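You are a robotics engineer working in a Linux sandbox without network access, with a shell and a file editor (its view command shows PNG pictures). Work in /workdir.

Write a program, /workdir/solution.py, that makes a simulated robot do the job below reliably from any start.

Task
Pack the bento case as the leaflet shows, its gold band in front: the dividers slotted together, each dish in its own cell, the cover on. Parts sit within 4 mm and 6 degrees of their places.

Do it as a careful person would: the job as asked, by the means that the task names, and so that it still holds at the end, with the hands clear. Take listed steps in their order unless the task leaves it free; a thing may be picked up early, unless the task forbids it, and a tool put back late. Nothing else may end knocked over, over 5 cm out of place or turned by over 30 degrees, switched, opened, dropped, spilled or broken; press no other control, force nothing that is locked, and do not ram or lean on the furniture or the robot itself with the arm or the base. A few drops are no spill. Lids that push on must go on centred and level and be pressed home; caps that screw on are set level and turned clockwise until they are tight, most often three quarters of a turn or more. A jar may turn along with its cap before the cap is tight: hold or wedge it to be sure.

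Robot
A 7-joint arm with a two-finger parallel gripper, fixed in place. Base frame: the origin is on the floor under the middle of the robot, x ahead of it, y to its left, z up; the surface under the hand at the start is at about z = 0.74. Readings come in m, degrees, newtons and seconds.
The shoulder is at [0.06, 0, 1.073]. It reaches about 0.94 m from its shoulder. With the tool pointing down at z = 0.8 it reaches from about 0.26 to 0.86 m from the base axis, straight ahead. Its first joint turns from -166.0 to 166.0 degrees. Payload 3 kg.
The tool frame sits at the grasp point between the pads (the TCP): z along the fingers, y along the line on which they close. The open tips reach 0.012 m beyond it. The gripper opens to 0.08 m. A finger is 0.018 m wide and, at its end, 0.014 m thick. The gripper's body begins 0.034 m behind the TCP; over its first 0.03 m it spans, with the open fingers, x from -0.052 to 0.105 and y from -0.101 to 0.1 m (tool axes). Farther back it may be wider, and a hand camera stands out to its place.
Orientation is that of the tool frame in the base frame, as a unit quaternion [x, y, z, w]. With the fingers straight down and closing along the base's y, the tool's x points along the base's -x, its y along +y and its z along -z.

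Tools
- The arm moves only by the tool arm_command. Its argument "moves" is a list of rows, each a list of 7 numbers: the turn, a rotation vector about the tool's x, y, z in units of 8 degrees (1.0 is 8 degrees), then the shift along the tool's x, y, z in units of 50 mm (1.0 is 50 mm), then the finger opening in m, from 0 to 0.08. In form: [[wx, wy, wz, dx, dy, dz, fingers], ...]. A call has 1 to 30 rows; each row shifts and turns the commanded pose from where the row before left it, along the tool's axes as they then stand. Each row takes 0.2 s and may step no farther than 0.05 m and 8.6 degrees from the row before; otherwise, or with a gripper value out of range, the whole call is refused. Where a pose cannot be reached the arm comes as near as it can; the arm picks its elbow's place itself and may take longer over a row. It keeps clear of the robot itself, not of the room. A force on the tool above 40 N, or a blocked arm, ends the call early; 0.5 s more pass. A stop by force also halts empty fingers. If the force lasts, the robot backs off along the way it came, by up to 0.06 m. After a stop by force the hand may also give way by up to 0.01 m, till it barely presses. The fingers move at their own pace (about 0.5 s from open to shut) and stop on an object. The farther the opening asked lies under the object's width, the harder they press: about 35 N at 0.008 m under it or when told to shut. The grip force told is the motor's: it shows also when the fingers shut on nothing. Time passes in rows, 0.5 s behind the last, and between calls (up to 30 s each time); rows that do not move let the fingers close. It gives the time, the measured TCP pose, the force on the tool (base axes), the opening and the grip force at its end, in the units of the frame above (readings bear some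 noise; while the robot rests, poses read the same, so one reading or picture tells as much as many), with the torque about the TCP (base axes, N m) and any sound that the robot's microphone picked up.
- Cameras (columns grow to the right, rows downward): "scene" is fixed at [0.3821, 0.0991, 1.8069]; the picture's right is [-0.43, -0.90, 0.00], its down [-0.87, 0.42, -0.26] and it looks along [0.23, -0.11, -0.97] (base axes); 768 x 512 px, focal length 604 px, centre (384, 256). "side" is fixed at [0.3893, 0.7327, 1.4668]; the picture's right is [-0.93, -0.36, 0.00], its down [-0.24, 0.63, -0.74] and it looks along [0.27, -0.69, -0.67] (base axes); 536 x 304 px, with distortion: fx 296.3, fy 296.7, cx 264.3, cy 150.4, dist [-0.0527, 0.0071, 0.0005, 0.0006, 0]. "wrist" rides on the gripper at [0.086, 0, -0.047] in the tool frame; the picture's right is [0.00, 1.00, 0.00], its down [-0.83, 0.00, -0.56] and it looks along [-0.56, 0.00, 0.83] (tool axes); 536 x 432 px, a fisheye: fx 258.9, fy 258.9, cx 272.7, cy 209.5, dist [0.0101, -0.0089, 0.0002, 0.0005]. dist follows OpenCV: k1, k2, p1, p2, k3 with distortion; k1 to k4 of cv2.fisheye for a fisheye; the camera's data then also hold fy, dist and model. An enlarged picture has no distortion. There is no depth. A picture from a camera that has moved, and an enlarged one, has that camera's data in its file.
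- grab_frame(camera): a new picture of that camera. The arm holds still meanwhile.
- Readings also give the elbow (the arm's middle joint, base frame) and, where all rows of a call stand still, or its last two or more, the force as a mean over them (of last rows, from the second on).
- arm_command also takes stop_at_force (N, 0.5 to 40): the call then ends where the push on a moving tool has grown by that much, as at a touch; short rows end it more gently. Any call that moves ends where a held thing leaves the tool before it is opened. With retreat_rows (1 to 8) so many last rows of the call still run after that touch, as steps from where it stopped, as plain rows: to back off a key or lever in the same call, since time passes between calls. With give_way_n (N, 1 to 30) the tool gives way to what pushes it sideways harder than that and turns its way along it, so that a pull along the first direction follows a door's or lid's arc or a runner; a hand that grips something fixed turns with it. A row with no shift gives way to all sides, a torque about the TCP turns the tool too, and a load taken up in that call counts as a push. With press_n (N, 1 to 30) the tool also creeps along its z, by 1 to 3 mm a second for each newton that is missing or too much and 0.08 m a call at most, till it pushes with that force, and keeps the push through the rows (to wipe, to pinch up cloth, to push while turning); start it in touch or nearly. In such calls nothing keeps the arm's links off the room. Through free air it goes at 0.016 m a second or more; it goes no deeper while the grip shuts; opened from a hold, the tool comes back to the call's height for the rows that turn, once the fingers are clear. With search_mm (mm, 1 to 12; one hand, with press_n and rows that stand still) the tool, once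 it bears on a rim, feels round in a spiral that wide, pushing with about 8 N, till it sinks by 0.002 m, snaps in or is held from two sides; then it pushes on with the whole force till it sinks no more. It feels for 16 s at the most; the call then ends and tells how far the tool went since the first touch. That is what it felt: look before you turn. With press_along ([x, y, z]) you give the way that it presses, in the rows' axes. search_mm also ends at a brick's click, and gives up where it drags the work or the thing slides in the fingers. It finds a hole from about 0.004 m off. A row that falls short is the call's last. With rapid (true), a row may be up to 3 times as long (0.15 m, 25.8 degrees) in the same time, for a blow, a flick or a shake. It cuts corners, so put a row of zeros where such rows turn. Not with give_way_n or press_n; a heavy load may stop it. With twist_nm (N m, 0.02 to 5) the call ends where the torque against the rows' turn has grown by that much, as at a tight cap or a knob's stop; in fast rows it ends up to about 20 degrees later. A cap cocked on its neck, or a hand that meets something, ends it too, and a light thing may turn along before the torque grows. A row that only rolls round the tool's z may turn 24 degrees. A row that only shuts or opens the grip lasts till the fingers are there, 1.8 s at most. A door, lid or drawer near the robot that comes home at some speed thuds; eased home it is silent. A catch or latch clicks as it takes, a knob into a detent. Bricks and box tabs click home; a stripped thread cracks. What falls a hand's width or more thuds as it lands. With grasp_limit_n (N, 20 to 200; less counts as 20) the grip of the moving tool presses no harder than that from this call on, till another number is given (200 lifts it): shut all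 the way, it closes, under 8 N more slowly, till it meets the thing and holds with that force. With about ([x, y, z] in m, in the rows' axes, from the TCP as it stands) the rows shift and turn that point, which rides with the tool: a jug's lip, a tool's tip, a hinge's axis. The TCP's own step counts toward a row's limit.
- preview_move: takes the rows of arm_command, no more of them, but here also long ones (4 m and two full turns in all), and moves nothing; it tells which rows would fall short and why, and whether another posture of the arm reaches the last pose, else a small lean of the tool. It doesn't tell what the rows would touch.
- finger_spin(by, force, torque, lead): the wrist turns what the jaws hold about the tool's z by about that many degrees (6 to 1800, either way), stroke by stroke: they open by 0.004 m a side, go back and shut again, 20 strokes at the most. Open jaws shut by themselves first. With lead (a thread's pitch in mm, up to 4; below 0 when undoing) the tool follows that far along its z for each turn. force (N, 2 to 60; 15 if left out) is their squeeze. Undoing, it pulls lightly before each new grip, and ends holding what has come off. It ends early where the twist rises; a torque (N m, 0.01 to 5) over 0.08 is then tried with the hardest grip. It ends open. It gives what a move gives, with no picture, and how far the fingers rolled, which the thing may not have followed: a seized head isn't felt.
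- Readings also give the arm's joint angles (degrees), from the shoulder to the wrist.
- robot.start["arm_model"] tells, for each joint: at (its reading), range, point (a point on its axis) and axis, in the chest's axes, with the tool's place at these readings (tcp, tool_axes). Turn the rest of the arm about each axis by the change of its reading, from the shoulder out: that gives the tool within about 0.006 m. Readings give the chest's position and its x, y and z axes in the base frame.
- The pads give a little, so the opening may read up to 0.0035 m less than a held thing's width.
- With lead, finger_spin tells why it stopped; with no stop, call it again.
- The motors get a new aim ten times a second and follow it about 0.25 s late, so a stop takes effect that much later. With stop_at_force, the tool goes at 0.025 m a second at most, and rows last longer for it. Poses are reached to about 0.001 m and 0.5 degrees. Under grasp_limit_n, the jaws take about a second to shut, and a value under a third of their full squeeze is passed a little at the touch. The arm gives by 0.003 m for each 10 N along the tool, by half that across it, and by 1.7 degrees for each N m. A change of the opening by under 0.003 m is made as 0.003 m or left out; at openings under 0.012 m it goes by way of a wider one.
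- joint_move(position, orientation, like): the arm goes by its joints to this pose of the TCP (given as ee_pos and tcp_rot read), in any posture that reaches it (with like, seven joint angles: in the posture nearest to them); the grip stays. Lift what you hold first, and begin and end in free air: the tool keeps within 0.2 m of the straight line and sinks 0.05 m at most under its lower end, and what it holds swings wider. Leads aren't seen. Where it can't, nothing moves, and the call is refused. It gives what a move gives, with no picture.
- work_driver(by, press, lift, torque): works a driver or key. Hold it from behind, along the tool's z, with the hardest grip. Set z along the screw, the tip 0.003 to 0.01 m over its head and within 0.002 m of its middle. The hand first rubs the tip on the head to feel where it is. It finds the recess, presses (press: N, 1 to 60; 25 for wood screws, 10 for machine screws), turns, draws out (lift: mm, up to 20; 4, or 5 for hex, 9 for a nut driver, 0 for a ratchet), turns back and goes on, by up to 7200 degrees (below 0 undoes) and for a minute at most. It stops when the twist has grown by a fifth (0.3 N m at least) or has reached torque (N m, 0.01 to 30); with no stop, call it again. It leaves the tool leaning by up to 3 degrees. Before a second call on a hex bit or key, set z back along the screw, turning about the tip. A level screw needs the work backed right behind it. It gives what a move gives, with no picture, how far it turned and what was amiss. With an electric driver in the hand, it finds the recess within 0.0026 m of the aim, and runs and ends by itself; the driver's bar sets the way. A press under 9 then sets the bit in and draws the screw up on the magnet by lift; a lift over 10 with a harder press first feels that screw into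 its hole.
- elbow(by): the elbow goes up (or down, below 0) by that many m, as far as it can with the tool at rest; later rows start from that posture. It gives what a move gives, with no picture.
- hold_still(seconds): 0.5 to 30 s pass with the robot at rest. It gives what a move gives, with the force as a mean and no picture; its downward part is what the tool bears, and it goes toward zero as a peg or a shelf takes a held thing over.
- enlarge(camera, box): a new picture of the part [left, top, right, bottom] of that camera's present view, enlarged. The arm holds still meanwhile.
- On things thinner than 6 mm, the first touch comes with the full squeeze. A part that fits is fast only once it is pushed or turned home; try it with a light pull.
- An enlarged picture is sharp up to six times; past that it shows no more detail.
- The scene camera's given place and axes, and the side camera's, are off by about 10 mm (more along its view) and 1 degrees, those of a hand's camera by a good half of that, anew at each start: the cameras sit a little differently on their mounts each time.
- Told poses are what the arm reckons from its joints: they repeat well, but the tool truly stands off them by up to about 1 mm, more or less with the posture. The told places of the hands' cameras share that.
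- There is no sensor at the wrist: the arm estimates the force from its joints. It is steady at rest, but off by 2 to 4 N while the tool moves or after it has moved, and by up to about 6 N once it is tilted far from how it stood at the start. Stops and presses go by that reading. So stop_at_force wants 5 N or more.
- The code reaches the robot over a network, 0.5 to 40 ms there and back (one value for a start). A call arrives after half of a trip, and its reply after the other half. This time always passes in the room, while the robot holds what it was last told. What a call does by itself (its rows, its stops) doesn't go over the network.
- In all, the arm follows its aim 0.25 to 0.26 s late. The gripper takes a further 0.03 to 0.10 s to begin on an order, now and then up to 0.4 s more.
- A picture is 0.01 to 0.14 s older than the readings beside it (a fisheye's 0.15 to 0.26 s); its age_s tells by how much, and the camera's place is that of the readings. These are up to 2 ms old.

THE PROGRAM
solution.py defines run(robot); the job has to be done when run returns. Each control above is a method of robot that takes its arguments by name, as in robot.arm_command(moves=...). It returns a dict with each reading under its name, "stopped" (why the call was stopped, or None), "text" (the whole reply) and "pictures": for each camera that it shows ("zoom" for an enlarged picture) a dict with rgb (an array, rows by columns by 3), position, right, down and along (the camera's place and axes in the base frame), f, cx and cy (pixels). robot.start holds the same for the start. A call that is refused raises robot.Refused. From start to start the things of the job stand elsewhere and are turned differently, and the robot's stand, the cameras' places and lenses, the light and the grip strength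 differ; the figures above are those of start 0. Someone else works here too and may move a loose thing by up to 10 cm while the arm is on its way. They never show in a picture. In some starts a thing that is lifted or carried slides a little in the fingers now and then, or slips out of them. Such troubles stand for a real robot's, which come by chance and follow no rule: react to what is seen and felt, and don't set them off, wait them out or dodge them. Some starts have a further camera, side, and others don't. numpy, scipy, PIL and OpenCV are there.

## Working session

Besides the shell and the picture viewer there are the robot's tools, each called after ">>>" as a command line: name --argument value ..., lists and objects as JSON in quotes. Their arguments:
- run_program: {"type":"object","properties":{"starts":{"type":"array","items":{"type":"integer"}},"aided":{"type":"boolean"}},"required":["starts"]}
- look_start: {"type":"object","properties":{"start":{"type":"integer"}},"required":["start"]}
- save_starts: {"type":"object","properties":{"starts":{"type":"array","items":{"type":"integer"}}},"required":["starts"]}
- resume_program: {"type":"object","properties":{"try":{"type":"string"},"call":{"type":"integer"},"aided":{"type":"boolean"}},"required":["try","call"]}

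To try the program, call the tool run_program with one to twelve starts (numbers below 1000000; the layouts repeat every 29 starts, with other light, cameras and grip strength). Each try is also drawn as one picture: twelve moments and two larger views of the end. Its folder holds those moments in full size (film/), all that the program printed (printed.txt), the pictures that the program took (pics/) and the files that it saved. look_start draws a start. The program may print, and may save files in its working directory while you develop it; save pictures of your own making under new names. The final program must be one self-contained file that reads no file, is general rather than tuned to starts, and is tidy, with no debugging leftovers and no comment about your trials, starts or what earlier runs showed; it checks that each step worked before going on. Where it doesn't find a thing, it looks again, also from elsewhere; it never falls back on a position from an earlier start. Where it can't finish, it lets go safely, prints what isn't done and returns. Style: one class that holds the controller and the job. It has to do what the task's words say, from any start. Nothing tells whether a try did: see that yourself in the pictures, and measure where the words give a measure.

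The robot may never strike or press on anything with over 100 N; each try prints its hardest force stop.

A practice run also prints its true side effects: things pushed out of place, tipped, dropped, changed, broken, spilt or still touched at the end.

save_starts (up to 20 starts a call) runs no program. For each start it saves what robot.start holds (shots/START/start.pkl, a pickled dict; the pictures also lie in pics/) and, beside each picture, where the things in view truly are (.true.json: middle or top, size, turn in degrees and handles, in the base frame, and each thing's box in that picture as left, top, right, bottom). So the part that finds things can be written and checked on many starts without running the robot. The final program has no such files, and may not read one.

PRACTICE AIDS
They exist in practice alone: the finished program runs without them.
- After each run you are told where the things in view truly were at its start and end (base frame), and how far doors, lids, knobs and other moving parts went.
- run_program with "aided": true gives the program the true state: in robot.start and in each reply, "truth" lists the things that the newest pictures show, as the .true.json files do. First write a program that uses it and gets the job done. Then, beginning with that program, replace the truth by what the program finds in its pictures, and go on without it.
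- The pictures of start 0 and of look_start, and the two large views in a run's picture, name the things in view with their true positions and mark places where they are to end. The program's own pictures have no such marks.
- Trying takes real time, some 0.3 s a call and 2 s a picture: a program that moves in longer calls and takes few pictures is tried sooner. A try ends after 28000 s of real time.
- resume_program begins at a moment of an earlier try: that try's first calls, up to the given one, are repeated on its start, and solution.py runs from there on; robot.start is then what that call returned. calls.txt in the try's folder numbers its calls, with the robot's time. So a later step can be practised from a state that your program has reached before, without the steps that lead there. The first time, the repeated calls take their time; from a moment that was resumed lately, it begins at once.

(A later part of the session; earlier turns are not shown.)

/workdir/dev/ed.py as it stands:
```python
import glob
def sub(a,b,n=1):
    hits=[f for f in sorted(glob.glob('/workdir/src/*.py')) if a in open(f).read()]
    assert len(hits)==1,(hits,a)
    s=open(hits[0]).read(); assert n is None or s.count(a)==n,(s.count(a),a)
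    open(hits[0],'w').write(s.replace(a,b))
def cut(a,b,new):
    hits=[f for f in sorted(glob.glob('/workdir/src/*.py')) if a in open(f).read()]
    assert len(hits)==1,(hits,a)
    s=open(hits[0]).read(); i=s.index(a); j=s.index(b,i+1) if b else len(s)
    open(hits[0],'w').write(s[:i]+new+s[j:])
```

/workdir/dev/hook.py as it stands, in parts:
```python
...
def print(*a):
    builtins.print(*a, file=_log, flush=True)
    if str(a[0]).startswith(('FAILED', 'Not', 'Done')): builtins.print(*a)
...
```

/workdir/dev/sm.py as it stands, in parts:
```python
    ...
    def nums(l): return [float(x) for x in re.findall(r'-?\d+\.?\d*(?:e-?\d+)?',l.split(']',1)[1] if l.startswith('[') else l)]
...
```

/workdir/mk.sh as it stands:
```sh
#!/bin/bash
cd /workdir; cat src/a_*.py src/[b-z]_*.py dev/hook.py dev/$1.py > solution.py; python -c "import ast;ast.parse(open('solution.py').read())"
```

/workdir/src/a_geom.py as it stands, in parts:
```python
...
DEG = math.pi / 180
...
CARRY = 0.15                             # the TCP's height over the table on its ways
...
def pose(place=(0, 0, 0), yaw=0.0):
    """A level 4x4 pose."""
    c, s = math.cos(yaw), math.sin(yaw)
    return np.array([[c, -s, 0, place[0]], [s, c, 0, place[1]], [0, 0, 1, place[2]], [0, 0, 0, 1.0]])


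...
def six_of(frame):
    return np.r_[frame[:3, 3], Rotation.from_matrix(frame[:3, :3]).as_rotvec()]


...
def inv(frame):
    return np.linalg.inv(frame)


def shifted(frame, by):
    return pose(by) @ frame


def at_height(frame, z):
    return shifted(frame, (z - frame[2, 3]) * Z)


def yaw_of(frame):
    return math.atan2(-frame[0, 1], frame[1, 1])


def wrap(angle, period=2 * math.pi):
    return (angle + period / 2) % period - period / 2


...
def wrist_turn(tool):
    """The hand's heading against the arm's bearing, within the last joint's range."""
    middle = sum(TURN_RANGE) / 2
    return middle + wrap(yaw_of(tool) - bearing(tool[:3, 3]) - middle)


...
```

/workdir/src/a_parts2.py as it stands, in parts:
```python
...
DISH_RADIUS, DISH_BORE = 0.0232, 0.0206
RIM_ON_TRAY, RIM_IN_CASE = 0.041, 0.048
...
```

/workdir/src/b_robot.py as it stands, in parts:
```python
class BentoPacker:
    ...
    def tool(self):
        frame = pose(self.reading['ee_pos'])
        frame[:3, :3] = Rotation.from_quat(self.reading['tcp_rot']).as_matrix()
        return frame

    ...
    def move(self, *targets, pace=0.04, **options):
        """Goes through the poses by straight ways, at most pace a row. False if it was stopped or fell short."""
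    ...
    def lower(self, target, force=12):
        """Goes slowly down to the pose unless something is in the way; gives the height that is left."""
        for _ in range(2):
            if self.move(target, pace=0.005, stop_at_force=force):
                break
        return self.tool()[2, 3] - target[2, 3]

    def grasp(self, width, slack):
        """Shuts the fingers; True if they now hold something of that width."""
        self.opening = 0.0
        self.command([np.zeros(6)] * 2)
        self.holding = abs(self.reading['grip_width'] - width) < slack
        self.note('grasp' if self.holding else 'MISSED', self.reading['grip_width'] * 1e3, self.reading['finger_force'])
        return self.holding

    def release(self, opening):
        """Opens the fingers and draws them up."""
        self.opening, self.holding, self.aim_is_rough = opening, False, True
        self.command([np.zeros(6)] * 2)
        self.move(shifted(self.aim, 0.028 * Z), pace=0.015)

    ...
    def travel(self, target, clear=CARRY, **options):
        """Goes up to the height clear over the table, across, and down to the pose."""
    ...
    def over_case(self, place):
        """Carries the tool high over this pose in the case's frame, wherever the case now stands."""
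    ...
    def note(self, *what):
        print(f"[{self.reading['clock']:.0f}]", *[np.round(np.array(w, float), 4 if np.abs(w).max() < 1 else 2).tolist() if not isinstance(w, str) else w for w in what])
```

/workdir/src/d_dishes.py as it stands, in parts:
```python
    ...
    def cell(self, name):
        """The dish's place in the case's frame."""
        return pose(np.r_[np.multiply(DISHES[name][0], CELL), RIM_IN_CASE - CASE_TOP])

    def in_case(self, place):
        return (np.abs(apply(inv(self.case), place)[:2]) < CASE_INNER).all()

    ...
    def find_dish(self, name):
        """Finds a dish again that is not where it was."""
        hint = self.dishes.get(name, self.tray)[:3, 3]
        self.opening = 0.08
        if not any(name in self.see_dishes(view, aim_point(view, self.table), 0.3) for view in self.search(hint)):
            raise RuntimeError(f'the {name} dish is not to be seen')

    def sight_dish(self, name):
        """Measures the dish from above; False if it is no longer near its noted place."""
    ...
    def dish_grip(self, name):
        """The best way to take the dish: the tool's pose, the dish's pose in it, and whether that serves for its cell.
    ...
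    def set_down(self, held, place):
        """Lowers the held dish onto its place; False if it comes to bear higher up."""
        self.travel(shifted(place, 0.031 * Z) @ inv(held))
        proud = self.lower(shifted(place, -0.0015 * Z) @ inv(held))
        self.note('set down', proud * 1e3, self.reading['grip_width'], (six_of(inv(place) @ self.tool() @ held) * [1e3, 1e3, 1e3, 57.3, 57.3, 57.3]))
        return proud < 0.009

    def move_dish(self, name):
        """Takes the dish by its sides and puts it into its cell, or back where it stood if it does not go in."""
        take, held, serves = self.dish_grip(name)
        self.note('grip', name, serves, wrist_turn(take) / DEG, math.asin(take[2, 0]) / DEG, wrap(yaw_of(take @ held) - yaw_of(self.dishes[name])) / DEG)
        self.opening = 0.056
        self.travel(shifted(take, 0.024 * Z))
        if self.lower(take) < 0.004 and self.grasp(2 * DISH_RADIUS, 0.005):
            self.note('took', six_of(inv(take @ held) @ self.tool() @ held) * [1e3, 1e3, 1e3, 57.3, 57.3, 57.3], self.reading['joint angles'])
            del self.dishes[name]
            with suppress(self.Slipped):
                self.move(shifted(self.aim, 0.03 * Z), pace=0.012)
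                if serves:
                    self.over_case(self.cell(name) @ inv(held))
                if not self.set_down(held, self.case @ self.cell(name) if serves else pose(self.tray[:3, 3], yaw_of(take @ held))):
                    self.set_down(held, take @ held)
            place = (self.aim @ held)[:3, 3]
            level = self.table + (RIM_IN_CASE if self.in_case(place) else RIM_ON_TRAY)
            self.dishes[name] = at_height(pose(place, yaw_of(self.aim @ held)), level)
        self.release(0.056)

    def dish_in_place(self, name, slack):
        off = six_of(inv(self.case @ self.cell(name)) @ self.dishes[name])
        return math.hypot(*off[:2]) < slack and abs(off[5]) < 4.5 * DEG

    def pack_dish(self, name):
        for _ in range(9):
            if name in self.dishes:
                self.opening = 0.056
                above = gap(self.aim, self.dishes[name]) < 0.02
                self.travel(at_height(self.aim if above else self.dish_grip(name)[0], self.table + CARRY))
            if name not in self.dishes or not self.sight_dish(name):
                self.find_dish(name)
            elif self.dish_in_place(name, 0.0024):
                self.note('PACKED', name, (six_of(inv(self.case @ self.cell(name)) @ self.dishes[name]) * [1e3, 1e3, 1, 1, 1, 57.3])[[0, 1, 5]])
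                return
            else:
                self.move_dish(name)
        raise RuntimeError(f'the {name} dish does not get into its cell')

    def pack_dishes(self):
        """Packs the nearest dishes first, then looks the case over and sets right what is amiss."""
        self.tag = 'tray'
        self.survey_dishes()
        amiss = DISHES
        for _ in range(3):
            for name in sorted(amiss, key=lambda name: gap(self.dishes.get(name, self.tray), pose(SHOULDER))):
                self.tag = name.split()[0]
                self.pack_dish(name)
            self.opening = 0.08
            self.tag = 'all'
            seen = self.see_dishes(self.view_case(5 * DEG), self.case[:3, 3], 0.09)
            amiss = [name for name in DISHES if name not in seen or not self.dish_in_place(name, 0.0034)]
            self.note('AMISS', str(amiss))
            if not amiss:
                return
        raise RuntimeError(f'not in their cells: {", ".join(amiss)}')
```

```bash
cd /workdir/dev; cat > e.py <<'E'
from ed import *
cut("    def pack_dish(self, name):","    def pack_dishes",'''    def trim_mount(self, dish):
        """A dish that was just set down stands midway between the fingers; if it seems not to, the camera is off."""
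        aside = (dish[:3, 3] - self.aim[:3, 3]) @ self.aim[:3, 1]
        self.note('aside', aside * 1e3)
        if abs(aside) < 0.003:
            self.mount = shifted(self.mount, -0.5 * aside * X)

    def pack_dish(self, name):
        just_set = False
        for _ in range(10):
            if name in self.dishes:
                self.opening = 0.056
                self.travel(at_height(self.aim if just_set else self.dish_grip(name)[0], self.table + CARRY))
            if name not in self.dishes or not self.sight_dish(name):
                self.find_dish(name)
                just_set = False
                continue
            if just_set:
                self.trim_mount(self.dishes[name])
            if self.dish_in_place(name, 0.0022):
                self.note('PACKED', name, (six_of(inv(self.case @ self.cell(name)) @ self.dishes[name]) * [1e3, 1e3, 1, 1, 1, 57.3])[[0, 1, 5]])
                return
            just_set = self.move_dish(name)
        raise RuntimeError(f'the {name} dish does not get into its cell')

''')
cut("    def move_dish(self, name):","    def dish_in_place",'''    def move_dish(self, name):
        """Puts the dish into its cell, or back where it stood if it does not go in. False if it was missed or lost."""
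        take, held, serves = self.dish_grip(name)
        self.note('grip', name, serves, wrist_turn(take) / DEG, math.asin(take[2, 0]) / DEG, wrap(yaw_of(take @ held) - yaw_of(self.dishes[name])) / DEG)
        self.opening = 0.056
        self.travel(shifted(take, 0.024 * Z))
        if self.lower(take) < 0.004 and self.grasp(2 * DISH_RADIUS, 0.005):
            self.note('took', six_of(inv(take @ held) @ self.tool() @ held) * [1e3, 1e3, 1e3, 57.3, 57.3, 57.3])
            del self.dishes[name]
            with suppress(self.Slipped):
                self.move(shifted(self.aim, 0.03 * Z), pace=0.012)
                if serves:
                    self.over_case(self.cell(name) @ inv(held))
                if not self.set_down(held, self.case @ self.cell(name) if serves else pose(self.tray[:3, 3], yaw_of(take @ held))):
                    self.set_down(held, take @ held)
            place = (self.aim @ held)[:3, 3]
            level = self.table + (RIM_IN_CASE if self.in_case(place) else RIM_ON_TRAY)
            self.dishes[name] = at_height(pose(place, yaw_of(self.aim @ held)), level)
        kept = self.holding
        self.release(0.056)
        return kept

''')
E
python e.py; cd ..; ./mk.sh full; cat >> dev/sm.py <<'E'
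    A=[round(nums(l)[0],1) for l in L if ' aside ' in l]
    if A: print('  aside',A)
E
```

```text
(no output)
```

>>> run_program --starts '[118,122,123,124,125,126,127,128,129,130,131,132]' --aided true

```text
start 118: the program ran to its end; ended at 487 s after 344 calls; force stops 0; side effects: none; picture: runs/031_start118/film.png
truly, at the start (base frame, m): bento case middle [0.647, -0.071, 0.756], turned -87.0 degrees; long green divider middle [0.707, 0.343, 0.761], turned -1.0 degrees; short pale divider middle [0.708, 0.397, 0.761], turned -1.0 degrees; long green divider middle [0.707, 0.316, 0.761], turned -1.0 degrees; short pale divider middle [0.708, 0.37, 0.761], turned -1.0 degrees; clear cover middle [0.705, 0.182, 0.79], turned -91.0 degrees; blue omelette dish middle [0.659, -0.421, 0.764], turned -86.0 degrees; yellow black bean dish middle [0.723, -0.261, 0.764], turned -86.0 degrees; green radish dish middle [0.58, -0.348, 0.764], turned -86.0 degrees; teal carrot dish middle [0.733, -0.416, 0.764], turned -86.0 degrees; purple knotweed dish middle [0.575, -0.27, 0.764], turned -86.0 degrees; white pork dish middle [0.728, -0.339, 0.764], turned -86.0 degrees; pink soy bean dish middle [0.585, -0.426, 0.764], turned -86.0 degrees; brown rice dish middle [0.649, -0.265, 0.764], turned -86.0 degrees; orange plum dish middle [0.661, -0.327, 0.764], turned -171.0 degrees
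truly, at the end (base frame, m): bento case middle [0.649, -0.075, 0.756], turned -86.0 degrees; long green divider middle [0.62, -0.077, 0.76], turned 94.0 degrees; short pale divider middle [0.651, -0.105, 0.76], turned 4.0 degrees; long green divider middle [0.676, -0.073, 0.76], turned 94.0 degrees; short pale divider middle [0.646, -0.044, 0.76], turned 4.0 degrees; clear cover middle [0.649, -0.076, 0.789], turned -86.0 degrees; blue omelette dish middle [0.701, -0.012, 0.77], turned -86.0 degrees; yellow black bean dish middle [0.706, -0.07, 0.77], turned -87.0 degrees; green radish dish middle [0.71, -0.133, 0.77], turned -86.0 degrees; teal carrot dish middle [0.645, -0.014, 0.77], turned -86.0 degrees; purple knotweed dish middle [0.648, -0.075, 0.77], turned -87.0 degrees; white pork dish middle [0.653, -0.137, 0.77], turned -86.0 degrees; pink soy bean dish middle [0.589, -0.018, 0.77], turned -86.0 degrees; brown rice dish middle [0.593, -0.079, 0.77], turned -84.0 degrees; orange plum dish middle [0.596, -0.139, 0.77], turned -86.0 degrees; bento leaflet middle [0.946, -0.064, 0.873], turned -90.0 degrees
Done: the bento case is packed.

start 122: the program ran to its end; ended at 500 s after 353 calls; force stops 0; side effects: none; picture: runs/031_start122/film.png
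truly, at the start (base frame, m): bento case middle [0.615, -0.159, 0.756], turned -87.0 degrees; long green divider middle [0.646, 0.248, 0.761], turned 0.0 degrees; short pale divider middle [0.646, 0.302, 0.761], turned 0.0 degrees; long green divider middle [0.646, 0.221, 0.761], turned 0.0 degrees; short pale divider middle [0.646, 0.275, 0.761], turned 0.0 degrees; clear cover middle [0.645, 0.087, 0.79], turned -90.0 degrees; blue omelette dish middle [0.626, -0.515, 0.764], turned -89.0 degrees; yellow black bean dish middle [0.698, -0.358, 0.764], turned -89.0 degrees; green radish dish middle [0.551, -0.437, 0.764], turned -89.0 degrees; teal carrot dish middle [0.7, -0.514, 0.764], turned -89.0 degrees; purple knotweed dish middle [0.55, -0.359, 0.764], turned -89.0 degrees; white pork dish middle [0.699, -0.436, 0.764], turned -89.0 degrees; pink soy bean dish middle [0.552, -0.515, 0.764], turned -89.0 degrees; brown rice dish middle [0.624, -0.359, 0.764], turned -89.0 degrees; orange plum dish middle [0.625, -0.437, 0.764], turned -89.0 degrees; square steel tray middle [0.625, -0.437, 0.75], turned -89.0 degrees
truly, at the end (base frame, m): bento case middle [0.619, -0.162, 0.756], turned -87.0 degrees; long green divider middle [0.591, -0.162, 0.76], turned 92.0 degrees; short pale divider middle [0.618, -0.131, 0.76], turned 3.0 degrees; long green divider middle [0.647, -0.16, 0.76], turned 92.0 degrees; short pale divider middle [0.62, -0.192, 0.76], turned 3.0 degrees; clear cover middle [0.62, -0.162, 0.789], turned -88.0 degrees; blue omelette dish middle [0.673, -0.098, 0.77], turned -88.0 degrees; yellow black bean dish middle [0.676, -0.16, 0.77], turned -87.0 degrees; green radish dish middle [0.679, -0.222, 0.77], turned -87.0 degrees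; teal carrot dish middle [0.616, -0.102, 0.77], turned -87.0 degrees; purple knotweed dish middle [0.62, -0.162, 0.77], turned -87.0 degrees; white pork dish middle [0.622, -0.224, 0.77], turned -89.0 degrees; pink soy bean dish middle [0.561, -0.105, 0.77], turned -88.0 degrees; brown rice dish middle [0.563, -0.164, 0.77], turned -87.0 degrees; orange plum dish middle [0.565, -0.226, 0.77], turned -86.0 degrees; bento leaflet middle [0.87, -0.124, 0.873], turned -90.0 degrees
Done: the bento case is packed.

start 123: the program ran to its end; ended at 494 s after 346 calls; force stops 0; side effects: none; picture: runs/031_start123/film.png
truly, at the start (base frame, m): bento case middle [0.595, -0.108, 0.756], turned -87.0 degrees; long green divider middle [0.615, 0.301, 0.761], turned 0.0 degrees; short pale divider middle [0.615, 0.355, 0.761], turned 0.0 degrees; long green divider middle [0.615, 0.274, 0.761], turned 0.0 degrees; short pale divider middle [0.615, 0.328, 0.761], turned 0.0 degrees; clear cover middle [0.615, 0.14, 0.79], turned -90.0 degrees; blue omelette dish middle [0.62, -0.477, 0.764], turned -90.0 degrees; yellow black bean dish middle [0.693, -0.32, 0.764], turned -90.0 degrees; green radish dish middle [0.545, -0.399, 0.764], turned -90.0 degrees; teal carrot dish middle [0.694, -0.476, 0.764], turned -90.0 degrees; purple knotweed dish middle [0.545, -0.321, 0.764], turned -90.0 degrees; white pork dish middle [0.693, -0.398, 0.764], turned -90.0 degrees; pink soy bean dish middle [0.546, -0.477, 0.764], turned -90.0 degrees; brown rice dish middle [0.619, -0.321, 0.764], turned -90.0 degrees; orange plum dish middle [0.619, -0.399, 0.764], turned -90.0 degrees
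truly, at the end (base frame, m): bento case middle [0.596, -0.111, 0.756], turned -87.0 degrees; long green divider middle [0.568, -0.113, 0.76], turned 93.0 degrees; short pale divider middle [0.595, -0.08, 0.76], turned 3.0 degrees; long green divider middle [0.624, -0.11, 0.76], turned 93.0 degrees; short pale divider middle [0.598, -0.141, 0.76], turned 3.0 degrees; clear cover middle [0.596, -0.111, 0.789], turned -87.0 degrees; blue omelette dish middle [0.649, -0.048, 0.77], turned -87.0 degrees; yellow black bean dish middle [0.652, -0.107, 0.77], turned -86.0 degrees; green radish dish middle [0.655, -0.17, 0.77], turned -86.0 degrees; teal carrot dish middle [0.593, -0.05, 0.77], turned -87.0 degrees; purple knotweed dish middle [0.597, -0.112, 0.77], turned -87.0 degrees; white pork dish middle [0.599, -0.172, 0.77], turned -87.0 degrees; pink soy bean dish middle [0.537, -0.053, 0.77], turned -87.0 degrees; brown rice dish middle [0.541, -0.114, 0.77], turned -87.0 degrees; orange plum dish middle [0.544, -0.175, 0.77], turned -87.0 degrees; bento leaflet middle [0.899, -0.119, 0.873], turned -91.0 degrees
Done: the bento case is packed.

start 124: the program ran to its end; ended at 472 s after 339 calls; force stops 0; side effects: none; picture: runs/031_start124/film.png
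truly, at the start (base frame, m): bento case middle [0.644, 0.002, 0.756], turned -94.0 degrees; long green divider middle [0.647, 0.404, 0.761], turned 2.0 degrees; short pale divider middle [0.645, 0.458, 0.761], turned 2.0 degrees; long green divider middle [0.648, 0.377, 0.761], turned 2.0 degrees; short pale divider middle [0.646, 0.431, 0.761], turned 2.0 degrees; clear cover middle [0.653, 0.244, 0.79], turned -88.0 degrees; blue omelette dish middle [0.685, -0.37, 0.764], turned -74.0 degrees; yellow black bean dish middle [0.712, -0.199, 0.764], turned -74.0 degrees; green radish dish middle [0.592, -0.316, 0.764], turned -74.0 degrees; teal carrot dish middle [0.756, -0.349, 0.764], turned -74.0 degrees; purple knotweed dish middle [0.57, -0.241, 0.764], turned -74.0 degrees; white pork dish middle [0.734, -0.274, 0.764], turned -74.0 degrees; pink soy bean dish middle [0.614, -0.39, 0.764], turned -74.0 degrees; brown rice dish middle [0.641, -0.22, 0.764], turned -74.0 degrees; orange plum dish middle [0.663, -0.295, 0.764], turned -74.0 degrees; square steel tray middle [0.663, -0.295, 0.75], turned -74.0 degrees
truly, at the end (base frame, m): bento case middle [0.646, 0.0, 0.756], turned -94.0 degrees; long green divider middle [0.618, 0.002, 0.76], turned 86.0 degrees; short pale divider middle [0.644, -0.031, 0.76], turned -4.0 degrees; long green divider middle [0.674, -0.002, 0.76], turned 86.0 degrees; short pale divider middle [0.648, 0.031, 0.76], turned -4.0 degrees; clear cover middle [0.647, 0.0, 0.789], turned -94.0 degrees; blue omelette dish middle [0.707, 0.056, 0.77], turned -94.0 degrees; yellow black bean dish middle [0.703, -0.005, 0.77], turned -93.0 degrees; green radish dish middle [0.699, -0.065, 0.77], turned -93.0 degrees; teal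 carrot dish middle [0.649, 0.061, 0.77], turned -93.0 degrees; purple knotweed dish middle [0.646, -0.001, 0.77], turned -95.0 degrees; white pork dish middle [0.642, -0.062, 0.77], turned -94.0 degrees; pink soy bean dish middle [0.596, 0.064, 0.77], turned -95.0 degrees; brown rice dish middle [0.59, 0.003, 0.77], turned -93.0 degrees; orange plum dish middle [0.585, -0.057, 0.77], turned -94.0 degrees; bento leaflet middle [0.94, -0.012, 0.873], turned -91.0 degrees
Done: the bento case is packed.

start 125: the program ran to its end; ended at 483 s after 344 calls; force stops 0; side effects: none; picture: runs/031_start125/film.png
truly, at the start (base frame, m): bento case middle [0.611, -0.117, 0.756], turned -87.0 degrees; long green divider middle [0.615, 0.293, 0.761], turned -4.0 degrees; short pale divider middle [0.619, 0.347, 0.761], turned -4.0 degrees; long green divider middle [0.613, 0.266, 0.761], turned -4.0 degrees; short pale divider middle [0.617, 0.32, 0.761], turned -4.0 degrees; clear cover middle [0.605, 0.133, 0.79], turned -94.0 degrees; blue omelette dish middle [0.625, -0.458, 0.764], turned -90.0 degrees; yellow black bean dish middle [0.699, -0.302, 0.764], turned -90.0 degrees; green radish dish middle [0.551, -0.38, 0.764], turned -90.0 degrees; teal carrot dish middle [0.699, -0.458, 0.764], turned -90.0 degrees; purple knotweed dish middle [0.551, -0.302, 0.764], turned -90.0 degrees; white pork dish middle [0.699, -0.38, 0.764], turned -90.0 degrees; pink soy bean dish middle [0.551, -0.458, 0.764], turned -90.0 degrees; brown rice dish middle [0.625, -0.302, 0.764], turned -90.0 degrees; orange plum dish middle [0.625, -0.38, 0.764], turned -90.0 degrees; bento leaflet middle [0.868, -0.121, 0.873], turned -89.0 degrees
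truly, at the end (base frame, m): bento case middle [0.612, -0.122, 0.756], turned -86.0 degrees; long green divider middle [0.584, -0.123, 0.76], turned 94.0 degrees; short pale divider middle [0.614, -0.152, 0.76], turned 4.0 degrees; long green divider middle [0.64, -0.12, 0.76], turned 94.0 degrees; short pale divider middle [0.61, -0.091, 0.76], turned 4.0 degrees; clear cover middle [0.613, -0.122, 0.789], turned -86.0 degrees; blue omelette dish middle [0.666, -0.055, 0.77], turned -88.0 degrees; yellow black bean dish middle [0.668, -0.12, 0.77], turned -86.0 degrees; green radish dish middle [0.671, -0.18, 0.77], turned -85.0 degrees; teal carrot dish middle [0.61, -0.059, 0.77], turned -87.0 degrees; purple knotweed dish middle [0.612, -0.123, 0.77], turned -87.0 degrees; white pork dish middle [0.616, -0.185, 0.77], turned -87.0 degrees; pink soy bean dish middle [0.554, -0.063, 0.77], turned -87.0 degrees; brown rice dish middle [0.557, -0.125, 0.77], turned -86.0 degrees; orange plum dish middle [0.56, -0.187, 0.77], turned -86.0 degrees; bento leaflet middle [0.868, -0.121, 0.873], turned -89.0 degrees
Done: the bento case is packed.

start 126: the program ran to its end; ended at 496 s after 355 calls; force stops 0; side effects: none; picture: runs/031_start126/film.png
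truly, at the start (base frame, m): bento case middle [0.62, 0.005, 0.756], turned -90.0 degrees; long green divider middle [0.593, 0.403, 0.761], turned 0.0 degrees; short pale divider middle [0.593, 0.457, 0.761], turned 0.0 degrees; long green divider middle [0.593, 0.376, 0.761], turned 0.0 degrees; short pale divider middle [0.593, 0.43, 0.761], turned 0.0 degrees; clear cover middle [0.593, 0.242, 0.79], turned -90.0 degrees; blue omelette dish middle [0.612, -0.375, 0.764], turned -94.0 degrees; yellow black bean dish middle [0.697, -0.225, 0.764], turned -94.0 degrees; green radish dish middle [0.544, -0.292, 0.764], turned -94.0 degrees; teal carrot dish middle [0.686, -0.38, 0.764], turned -94.0 degrees; purple knotweed dish middle [0.549, -0.215, 0.764], turned -94.0 degrees; white pork dish middle [0.691, -0.302, 0.764], turned -94.0 degrees; pink soy bean dish middle [0.538, -0.37, 0.764], turned -94.0 degrees; brown rice dish middle [0.623, -0.22, 0.764], turned -94.0 degrees; orange plum dish middle [0.617, -0.297, 0.764], turned -94.0 degrees; square steel tray middle [0.617, -0.297, 0.75], turned -94.0 degrees
truly, at the end (base frame, m): bento case middle [0.621, 0.004, 0.756], turned -90.0 degrees; long green divider middle [0.593, 0.004, 0.76], turned 90.0 degrees; short pale divider middle [0.621, -0.027, 0.76], turned 0.0 degrees; long green divider middle [0.649, 0.004, 0.76], turned 90.0 degrees; short pale divider middle [0.621, 0.035, 0.76], turned 0.0 degrees; clear cover middle [0.62, 0.003, 0.789], turned -90.0 degrees; blue omelette dish middle [0.677, 0.064, 0.77], turned -90.0 degrees; yellow black bean dish middle [0.679, 0.004, 0.77], turned -89.0 degrees; green radish dish middle [0.678, -0.058, 0.77], turned -89.0 degrees; teal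 carrot dish middle [0.622, 0.066, 0.77], turned -90.0 degrees; purple knotweed dish middle [0.621, 0.004, 0.77], turned -90.0 degrees; white pork dish middle [0.621, -0.058, 0.77], turned -90.0 degrees; pink soy bean dish middle [0.564, 0.066, 0.77], turned -91.0 degrees; brown rice dish middle [0.565, 0.004, 0.77], turned -89.0 degrees; orange plum dish middle [0.565, -0.058, 0.77], turned -90.0 degrees; bento leaflet middle [0.884, -0.011, 0.873], turned -92.0 degrees
Done: the bento case is packed.

start 127: the program ran to its end; ended at 538 s after 392 calls; force stops 0; side effects: none; picture: runs/031_start127/film.png
truly, at the start (base frame, m): bento case middle [0.507, 0.493, 0.756], turned -46.0 degrees; long green divider middle [0.222, 0.782, 0.761], turned 41.0 degrees; short pale divider middle [0.186, 0.823, 0.761], turned 41.0 degrees; long green divider middle [0.24, 0.762, 0.761], turned 41.0 degrees; short pale divider middle [0.204, 0.802, 0.761], turned 41.0 degrees; clear cover middle [0.328, 0.661, 0.79], turned -49.0 degrees; blue omelette dish middle [0.76, 0.255, 0.764], turned -48.0 degrees; yellow black bean dish middle [0.711, 0.421, 0.764], turned -48.0 degrees; green radish dish middle [0.653, 0.264, 0.764], turned -48.0 degrees; teal carrot dish middle [0.815, 0.305, 0.764], turned -48.0 degrees; purple knotweed dish middle [0.601, 0.322, 0.764], turned -48.0 degrees; white pork dish middle [0.763, 0.363, 0.764], turned -48.0 degrees; pink soy bean dish middle [0.705, 0.206, 0.764], turned -48.0 degrees; brown rice dish middle [0.656, 0.372, 0.764], turned -48.0 degrees; orange plum dish middle [0.708, 0.314, 0.764], turned -48.0 degrees
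truly, at the end (base frame, m): bento case middle [0.513, 0.495, 0.756], turned -46.0 degrees; long green divider middle [0.493, 0.476, 0.76], turned 134.0 degrees; short pale divider middle [0.535, 0.474, 0.76], turned 44.0 degrees; long green divider middle [0.534, 0.515, 0.76], turned 134.0 degrees; short pale divider middle [0.492, 0.518, 0.76], turned 44.0 degrees; clear cover middle [0.513, 0.495, 0.789], turned -46.0 degrees; blue omelette dish middle [0.512, 0.578, 0.77], turned -47.0 degrees; yellow black bean dish middle [0.555, 0.535, 0.77], turned -45.0 degrees; green radish dish middle [0.597, 0.491, 0.77], turned -45.0 degrees; teal carrot dish middle [0.471, 0.539, 0.77], turned -45.0 degrees; purple knotweed dish middle [0.514, 0.496, 0.77], turned -46.0 degrees; white pork dish middle [0.558, 0.451, 0.77], turned -48.0 degrees; pink soy bean dish middle [0.432, 0.5, 0.77], turned -46.0 degrees; brown rice dish middle [0.474, 0.457, 0.77], turned -44.0 degrees; orange plum dish middle [0.517, 0.412, 0.77], turned -46.0 degrees; bento leaflet middle [0.709, 0.664, 0.873], turned -46.0 degrees
Done: the bento case is packed.

start 128: the program ran to its end; ended at 505 s after 357 calls; force stops 0; side effects: none; picture: runs/031_start128/film.png
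truly, at the start (base frame, m): bento case middle [0.644, -0.05, 0.756], turned -93.0 degrees; long green divider middle [0.68, 0.354, 0.761], turned 4.0 degrees; short pale divider middle [0.676, 0.408, 0.761], turned 4.0 degrees; long green divider middle [0.682, 0.327, 0.761], turned 4.0 degrees; short pale divider middle [0.678, 0.381, 0.761], turned 4.0 degrees; clear cover middle [0.691, 0.194, 0.79], turned -86.0 degrees; blue omelette dish middle [0.685, -0.412, 0.764], turned -76.0 degrees; yellow black bean dish middle [0.718, -0.243, 0.764], turned -76.0 degrees; green radish dish middle [0.594, -0.354, 0.764], turned -76.0 degrees; teal carrot dish middle [0.756, -0.394, 0.764], turned -76.0 degrees; purple knotweed dish middle [0.575, -0.279, 0.764], turned -76.0 degrees; white pork dish middle [0.737, -0.318, 0.764], turned -76.0 degrees; pink soy bean dish middle [0.613, -0.43, 0.764], turned -76.0 degrees; brown rice dish middle [0.647, -0.261, 0.764], turned -76.0 degrees; orange plum dish middle [0.666, -0.336, 0.764], turned -76.0 degrees; divider board middle [0.686, 0.259, 0.749], turned -86.0 degrees
truly, at the end (base frame, m): bento case middle [0.648, -0.053, 0.756], turned -92.0 degrees; long green divider middle [0.676, -0.054, 0.76], turned 88.0 degrees; short pale divider middle [0.647, -0.083, 0.76], turned -2.0 degrees; long green divider middle [0.62, -0.052, 0.76], turned 88.0 degrees; short pale divider middle [0.649, -0.022, 0.76], turned -2.0 degrees; clear cover middle [0.648, -0.054, 0.789], turned -93.0 degrees; blue omelette dish middle [0.708, 0.007, 0.77], turned -93.0 degrees; yellow black bean dish middle [0.705, -0.055, 0.77], turned -93.0 degrees; green radish dish middle [0.7, -0.117, 0.77], turned -93.0 degrees;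 teal carrot dish middle [0.651, 0.008, 0.77], turned -92.0 degrees; purple knotweed dish middle [0.648, -0.053, 0.77], turned -93.0 degrees; white pork dish middle [0.644, -0.116, 0.77], turned -93.0 degrees; pink soy bean dish middle [0.595, 0.01, 0.77], turned -93.0 degrees; brown rice dish middle [0.593, -0.051, 0.77], turned -93.0 degrees; orange plum dish middle [0.589, -0.112, 0.77], turned -92.0 degrees; bento leaflet middle [0.935, -0.055, 0.873], turned -90.0 degrees
Done: the bento case is packed.

start 129: the program ran to its end; ended at 533 s after 385 calls; force stops 0; side effects: none; picture: runs/031_start129/film.png
truly, at the start (base frame, m): bento case middle [0.561, 0.397, 0.756], turned -50.0 degrees; long green divider middle [0.285, 0.699, 0.761], turned 46.0 degrees; short pale divider middle [0.246, 0.736, 0.761], turned 46.0 degrees; long green divider middle [0.305, 0.68, 0.761], turned 46.0 degrees; short pale divider middle [0.265, 0.717, 0.761], turned 46.0 degrees; clear cover middle [0.402, 0.588, 0.79], turned -44.0 degrees; blue omelette dish middle [0.833, 0.178, 0.764], turned -43.0 degrees; yellow black bean dish middle [0.77, 0.338, 0.764], turned -43.0 degrees; green radish dish middle [0.726, 0.177, 0.764], turned -43.0 degrees; teal carrot dish middle [0.884, 0.232, 0.764], turned -43.0 degrees; purple knotweed dish middle [0.669, 0.23, 0.764], turned -43.0 degrees; white pork dish middle [0.827, 0.285, 0.764], turned -43.0 degrees; pink soy bean dish middle [0.783, 0.124, 0.764], turned -43.0 degrees; brown rice dish middle [0.719, 0.284, 0.764], turned -43.0 degrees; orange plum dish middle [0.776, 0.231, 0.764], turned -43.0 degrees; divider board middle [0.355, 0.633, 0.749], turned -44.0 degrees
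truly, at the end (base frame, m): bento case middle [0.567, 0.399, 0.756], turned -51.0 degrees; long green divider middle [0.545, 0.382, 0.76], turned 129.0 degrees; short pale divider middle [0.547, 0.424, 0.76], turned 39.0 degrees; long green divider middle [0.589, 0.417, 0.76], turned 129.0 degrees; short pale divider middle [0.586, 0.376, 0.76], turned 39.0 degrees; clear cover middle [0.566, 0.4, 0.789], turned -51.0 degrees; blue omelette dish middle [0.572, 0.483, 0.77], turned -52.0 degrees; yellow black bean dish middle [0.611, 0.435, 0.77], turned -50.0 degrees; green radish dish middle [0.65, 0.388, 0.77], turned -49.0 degrees; teal carrot dish middle [0.528, 0.446, 0.77], turned -51.0 degrees; purple knotweed dish middle [0.567, 0.399, 0.77], turned -51.0 degrees; white pork dish middle [0.606, 0.352, 0.77], turned -51.0 degrees; pink soy bean dish middle [0.485, 0.411, 0.77], turned -51.0 degrees; brown rice dish middle [0.524, 0.364, 0.77], turned -50.0 degrees; orange plum dish middle [0.562, 0.316, 0.77], turned -51.0 degrees; bento leaflet middle [0.742, 0.663, 0.873], turned -52.0 degrees
Done: the bento case is packed.

start 130: the program ran to its end; ended at 477 s after 340 calls; force stops 0; side effects: none; picture: runs/031_start130/film.png
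truly, at the start (base frame, m): bento case middle [0.587, -0.107, 0.756], turned -91.0 degrees; long green divider middle [0.586, 0.301, 0.761], turned 5.0 degrees; short pale divider middle [0.581, 0.354, 0.761], turned 5.0 degrees; long green divider middle [0.588, 0.274, 0.761], turned 5.0 degrees; short pale divider middle [0.583, 0.327, 0.761], turned 5.0 degrees; clear cover middle [0.6, 0.14, 0.79], turned -85.0 degrees; blue omelette dish middle [0.609, -0.461, 0.764], turned -84.0 degrees; yellow black bean dish middle [0.667, -0.299, 0.764], turned -84.0 degrees; green radish dish middle [0.528, -0.391, 0.764], turned -84.0 degrees; teal carrot dish middle [0.683, -0.454, 0.764], turned -84.0 degrees; purple knotweed dish middle [0.52, -0.314, 0.764], turned -84.0 degrees; white pork dish middle [0.675, -0.376, 0.764], turned -84.0 degrees; pink soy bean dish middle [0.536, -0.469, 0.764], turned -84.0 degrees; brown rice dish middle [0.593, -0.306, 0.764], turned -84.0 degrees; orange plum dish middle [0.601, -0.384, 0.764], turned -84.0 degrees; square steel tray middle [0.601, -0.384, 0.75], turned -84.0 degrees
truly, at the end (base frame, m): bento case middle [0.588, -0.108, 0.756], turned -91.0 degrees; long green divider middle [0.56, -0.108, 0.76], turned 89.0 degrees; short pale divider middle [0.588, -0.139, 0.76], turned -1.0 degrees; long green divider middle [0.616, -0.108, 0.76], turned 89.0 degrees; short pale divider middle [0.588, -0.077, 0.76], turned -1.0 degrees; clear cover middle [0.588, -0.107, 0.789], turned -91.0 degrees; blue omelette dish middle [0.645, -0.048, 0.77], turned -92.0 degrees; yellow black bean dish middle [0.645, -0.11, 0.77], turned -91.0 degrees; green radish dish middle [0.644, -0.17, 0.77], turned -91.0 degrees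; teal carrot dish middle [0.589, -0.048, 0.77], turned -90.0 degrees; purple knotweed dish middle [0.588, -0.109, 0.77], turned -91.0 degrees; white pork dish middle [0.588, -0.171, 0.77], turned -91.0 degrees; pink soy bean dish middle [0.534, -0.047, 0.77], turned -92.0 degrees; brown rice dish middle [0.533, -0.108, 0.77], turned -90.0 degrees; orange plum dish middle [0.531, -0.169, 0.77], turned -90.0 degrees; bento leaflet middle [0.888, -0.074, 0.873], turned -85.0 degrees
Done: the bento case is packed.

start 131: the program ran to its end; ended at 592 s after 426 calls; force stops 0; side effects: none; picture: runs/031_start131/film.png
truly, at the start (base frame, m): bento case middle [0.655, -0.005, 0.756], turned -90.0 degrees; long green divider middle [0.655, 0.399, 0.761], turned -3.0 degrees; short pale divider middle [0.658, 0.452, 0.761], turned -3.0 degrees; long green divider middle [0.654, 0.372, 0.761], turned -3.0 degrees; short pale divider middle [0.656, 0.425, 0.761], turned -3.0 degrees; clear cover middle [0.647, 0.238, 0.79], turned -93.0 degrees; blue omelette dish middle [0.658, -0.357, 0.764], turned -98.0 degrees; yellow black bean dish middle [0.753, -0.212, 0.764], turned -98.0 degrees; green radish dish middle [0.596, -0.269, 0.764], turned -98.0 degrees; teal carrot dish middle [0.731, -0.367, 0.764], turned -98.0 degrees; purple knotweed dish middle [0.606, -0.192, 0.764], turned -98.0 degrees; white pork dish middle [0.742, -0.289, 0.764], turned -98.0 degrees; pink soy bean dish middle [0.585, -0.346, 0.764], turned -98.0 degrees; brown rice dish middle [0.68, -0.202, 0.764], turned -98.0 degrees; orange plum dish middle [0.669, -0.279, 0.764], turned -98.0 degrees; square steel tray middle [0.669, -0.279, 0.75], turned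 -98.0 degrees
truly, at the end (base frame, m): bento case middle [0.657, -0.007, 0.756], turned -90.0 degrees; long green divider middle [0.629, -0.006, 0.76], turned 90.0 degrees; short pale divider middle [0.658, -0.037, 0.76], turned 0.0 degrees; long green divider middle [0.686, -0.007, 0.76], turned 90.0 degrees; short pale divider middle [0.658, 0.025, 0.76], turned 0.0 degrees; clear cover middle [0.658, -0.007, 0.789], turned -90.0 degrees; blue omelette dish middle [0.714, 0.056, 0.77], turned -90.0 degrees; yellow black bean dish middle [0.713, -0.005, 0.77], turned -90.0 degrees; green radish dish middle [0.715, -0.067, 0.77], turned -90.0 degrees; teal carrot dish middle [0.658, 0.057, 0.77], turned -90.0 degrees; purple knotweed dish middle [0.656, -0.008, 0.77], turned -90.0 degrees; white pork dish middle [0.658, -0.068, 0.77], turned -92.0 degrees; pink soy bean dish middle [0.603, 0.056, 0.77], turned -90.0 degrees; brown rice dish middle [0.601, -0.007, 0.77], turned -90.0 degrees; orange plum dish middle [0.602, -0.067, 0.77], turned -88.0 degrees; bento leaflet middle [0.931, -0.033, 0.873], turned -91.0 degrees
Done: the bento case is packed.

start 132: the program ran to its end; ended at 322 s after 210 calls; force stops 3, the hardest at 44 N; side effects: none; picture: runs/031_start132/film.png
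truly, at the start (base frame, m): bento case middle [0.622, -0.019, 0.756], turned 86.0 degrees; long green divider middle [0.61, 0.394, 0.761], turned 8.0 degrees; short pale divider middle [0.602, 0.447, 0.761], turned 8.0 degrees; long green divider middle [0.614, 0.367, 0.761], turned 8.0 degrees; short pale divider middle [0.606, 0.421, 0.761], turned 8.0 degrees; clear cover middle [0.634, 0.235, 0.79], turned -82.0 degrees; blue omelette dish middle [0.613, -0.364, 0.764], turned -89.0 degrees; yellow black bean dish middle [0.684, -0.206, 0.764], turned -89.0 degrees; green radish dish middle [0.538, -0.287, 0.764], turned -89.0 degrees; teal carrot dish middle [0.687, -0.362, 0.764], turned -89.0 degrees; purple knotweed dish middle [0.536, -0.209, 0.764], turned -89.0 degrees; white pork dish middle [0.686, -0.284, 0.764], turned -89.0 degrees; pink soy bean dish middle [0.539, -0.365, 0.764], turned -89.0 degrees; brown rice dish middle [0.61, -0.208, 0.764], turned -89.0 degrees; orange plum dish middle [0.612, -0.286, 0.764], turned -89.0 degrees; square steel tray middle [0.612, -0.286, 0.75], turned -89.0 degrees
truly, at the end (base frame, m): bento case middle [0.625, -0.019, 0.756], turned -93.0 degrees; long green divider middle [0.653, -0.02, 0.76], turned 87.0 degrees; short pale divider middle [0.604, 0.452, 0.761], turned 8.0 degrees; long green divider middle [0.615, 0.372, 0.761], turned 8.0 degrees; short pale divider middle [0.608, 0.425, 0.761], turned 8.0 degrees; clear cover middle [0.633, 0.254, 0.79], turned -90.0 degrees; blue omelette dish middle [0.613, -0.364, 0.764], turned -89.0 degrees; yellow black bean dish middle [0.684, -0.206, 0.764], turned -89.0 degrees; green radish dish middle [0.538, -0.287, 0.764], turned -89.0 degrees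; teal carrot dish middle [0.687, -0.362, 0.764], turned -89.0 degrees; purple knotweed dish middle [0.536, -0.209, 0.764], turned -89.0 degrees; white pork dish middle [0.686, -0.284, 0.764], turned -89.0 degrees; pink soy bean dish middle [0.539, -0.365, 0.764], turned -89.0 degrees; brown rice dish middle [0.61, -0.208, 0.764], turned -89.0 degrees; orange plum dish middle [0.612, -0.286, 0.764], turned -89.0 degrees; bento leaflet middle [0.886, 0.024, 0.873], turned -93.0 degrees
Not done: the dividers, the dishes, the cover (no green divider could be taken).
```

```bash
cd /workdir; python dev/sm.py 031 | cut -c1-200
```

```text
== 031_start118 ['Done: the bento case is packed.'] t 485
  proud [1.3, -0.1, 0.0, 0.3] seated [(0.91, -1.4), (0.99, 0.3), (0.77, 0.3), (0.85, -1.6)]
  packed [0.9, 0.4, 0.6, 0.1, 0.9, 1.5, 1.6, 0.7, 0.2] grips 9 sync 15 cover [[0.0, 1.24]] [0.36, 0.53, 0.59]
  true dishes 9 max 2.2 yaw [] div z [4.0, 4.0, 4.0, 4.0] cover [[1.0, -0.0, 33.0, 0.0, 0.0]]
  aside [-0.6, -0.2, -0.4, -0.1, 0.6, 1.6, -1.5, -0.7, -0.0]
== 031_start122 ['Done: the bento case is packed.'] t 498
  proud [-0.2, 25.1, 0.0, -0.3, 0.2] seated [(0.91, -1.3), (0.9, 0.1), (0.85, -0.1), (0.9, -1.6)]
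  packed [1.3, 0.9, 0.6, 0.8, 0.2, 1.1, 0.5, 0.2, 0.9] grips 9 sync 16 cover [[0.0, 1.1]] [0.46, 0.58, 0.58]
     [109] level -1.08
  true dishes 9 max 2.2 yaw [] div z [4.0, 4.0, 4.0, 4.0] cover [[0.0, 1.0, 33.0, -1.0, 0.0]]
  aside [1.3, -0.2, 0.5, -0.5, -0.0, 0.2, 0.5, 0.1, -0.9]
== 031_start123 ['Done: the bento case is packed.'] t 491
  proud [-0.1, 0.0, -0.0, 0.1] seated [(0.91, -1.1), (0.74, 0.5), (0.85, 0.4), (0.82, -1.2)]
  packed [0.9, 1.3, 0.7, 0.4, 0.1, 1.2, 0.9, 0.5, 0.3] grips 9 sync 17 cover [[0.0, 1.12]] [0.46, 0.58, 0.62]
  true dishes 9 max 1.4 yaw [] div z [4.0, 4.0, 4.0, 4.0] cover [[0.0, 0.0, 33.0, 0.0, 0.0]]
  aside [-0.1, -1.1, -0.3, 0.2, -0.2, 1.4, -0.8, 0.3, -0.0]
== 031_start124 ['Done: the bento case is packed.'] t 470
  proud [0.0, -0.0, -0.3, -0.4] seated [(0.91, -1.1), (0.91, 0.1), (0.87, 0.5), (0.84, -1.1)]
  packed [1.0, 1.2, 1.0, 0.5, 1.2, 0.3, 0.5, 0.4, 1.4] grips 9 sync 14 cover [[0.0, 1.29]] [0.45, 0.55, 0.54]
  true dishes 9 max 2.0 yaw [] div z [4.0, 4.0, 4.0, 4.0] cover [[-0.0, 1.0, 33.0, 0.0, 0.0]]
  aside [-1.0, 1.4, -0.9, -0.5, 0.3, 0.1, -0.6, -0.4, 0.8]
== 031_start125 ['Done: the bento case is packed.'] t 481
  proud [0.1, -0.1, 0.1, 0.4] seated [(0.91, -2.0), (0.93, -0.4), (0.88, -0.3), (0.87, -1.9)]
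  packed [1.2, 2.0, 0.6, 2.0, 0.5, 1.9, 1.9, 1.9, 1.8] grips 9 sync 16 cover [[0.0, 1.85]] [0.51, 0.57, 0.61]
  true dishes 9 max 3.6 yaw [] div z [4.0, 4.0, 4.0, 4.0] cover [[0.0, 1.0, 33.0, 0.0, 0.0]]
  aside [-1.4, -1.5, 0.5, 1.9, -0.7, -1.8, 2.1, -1.8, 2.0]
== 031_start126 ['Done: the bento case is packed.'] t 494
  proud [-0.0, 0.1, 0.4, 0.1] seated [(0.91, -1.5), (0.91, -0.4), (0.89, -0.0), (0.89, -1.2)]
  packed [0.4, 0.3, 0.3, 1.1, 0.3, 1.0, 1.7, 0.3, 1.1] grips 10 sync 15 cover [[0.0, 0.2744]] [0.48, 0.53, 0.6]
     [335] MISSED 0.0 31.3
  true dishes 9 max 2.0 yaw [] div z [4.0, 4.0, 4.0, 4.0] cover [[1.0, -1.0, 33.0, 0.0, 0.0]]
  aside [0.2, -0.1, -0.2, 0.6, -0.0, -1.0, 1.2, -0.1, 1.3]
== 031_start127 ['Done: the bento case is packed.'] t 536
  proud [0.1, -0.1, 0.3, 0.0] seated [(0.91, -0.6), (0.9, 0.4), (0.84, 1.0), (0.88, -0.0)]
  packed [0.4, 0.6, 0.1, 0.8, 0.6, 0.3, 0.6, 0.8, 0.4] grips 10 sync 18 cover [[0.0, 2.27]] [0.47, 0.45, 0.47]
     [378] MISSED 0.0 16.9
  true dishes 9 max 2.8 yaw [] div z [4.0, 4.0, 4.0, 4.0] cover [[-0.0, -0.0, 33.0, 0.0, 0.0]]
  aside [0.3, 0.4, -0.1, 0.8, -0.0, -0.2, -0.7, 0.2, 0.1]
== 031_start128 ['Done: the bento case is packed.'] t 502
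  proud [-0.2, -0.3, 0.2, 0.1] seated [(0.91, -1.9), (0.89, 0.1), (0.86, 0.3), (0.88, -1.6)]
  packed [0.3, 1.6, 1.0, 0.5, 0.3, 0.7, 2.1, 2.2, 0.3] grips 10 sync 16 cover [[0.0, 0.7953]] [0.46, 0.56, 0.56]
     [211] MISSED 0.0 32.1
  true dishes 9 max 2.8 yaw [] div z [4.0, 4.0, 4.0, 4.0] cover [[1.0, 0.0, 33.0, -1.0, 0.0]]
  aside [-0.2, -1.0, 0.7, -0.1, 0.5, 0.7, 2.1, -1.9, 0.1]
== 031_start129 ['Done: the bento case is packed.'] t 531
  proud [0.0, -0.2, -0.3, -0.3] seated [(0.91, -0.9), (0.91, 0.6), (0.86, 1.1), (0.85, -0.9)]
  packed [0.4, 0.4, 0.4, 0.2, 0.2, 0.3, 0.3, 0.4, 0.6] grips 12 sync 17 cover [[0.0, 1.96]] [0.45, 0.5, 0.49]
  true dishes 9 max 2.0 yaw [] div z [4.0, 4.0, 4.0, 4.0] cover [[-1.0, -0.0, 33.0, 0.0, 0.0]]
  aside [2.5, -0.5, -2.4, 0.3, 0.3, 0.3, -0.2, 0.0, 0.3, 0.4, -1.5, -0.4]
== 031_start130 ['Done: the bento case is packed.'] t 475
  proud [0.5, -0.0, 0.2, 0.3] seated [(0.91, -1.4), (0.84, 0.2), (0.77, 0.5), (0.86, -1.2)]
  packed [0.7, 0.1, 0.6, 0.4, 0.7, 0.4, 0.4, 1.8, 0.4] grips 9 sync 14 cover [[0.0, 2.26]] [0.46, 0.52, 0.48]
  true dishes 9 max 2.2 yaw [] div z [4.0, 4.0, 4.0, 4.0] cover [[-1.0, -0.0, 33.0, 0.0, 0.0]]
  aside [-0.7, 0.0, -0.4, 0.1, 0.4, -0.2, -0.5, -1.6, -0.5]
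== 031_start131 ['Done: the bento case is packed.'] t 589
  proud [-0.1, -0.1, -0.1, 1.7] seated [(0.91, -1.2), (0.91, 0.3), (0.07, -11.3), (0.89, 0.2), (0.8, -1.4)]
  packed [2.1, 0.8, 1.9, 1.3, 1.2, 1.3, 1.2, 1.0, 2.1] grips 13 sync 19 cover [[0.0, 1.19]] [0.48, 0.53, 0.52]
     [128] SLIPPED [0.6453, 0.4235, 0.8892]
     [457] SLIPPED [0.7328, -0.268, 0.89]
  true dishes 9 max 3.2 yaw [] div z [4.0, 4.0, 4.0, 4.0] cover [[0.0, 1.0, 33.0, 0.0, 0.0]]
  aside [-2.1, 0.8, 1.8, -2.2, -1.0, 0.7, 0.9, 2.9, 1.0, -0.5, -2.5, 0.9]
== 031_start132 ['Not done: the dividers, the dishes, the cover (no green divider could be taken).'] t 317
  proud [-0.1] seated [(0.91, -0.8)]
     [94] MISSED 0.0 23.2
  true dishes 9 max 411.2 yaw [4.0, 4.0, 4.0, 4.0, 4.0, 4.0, 4.0, 4.0, 4.0] div z [4.0, 5.0, 5.0, 5.0] cover [[-273.0, -6.0, 34.0, 3.0, 0.0]]
```

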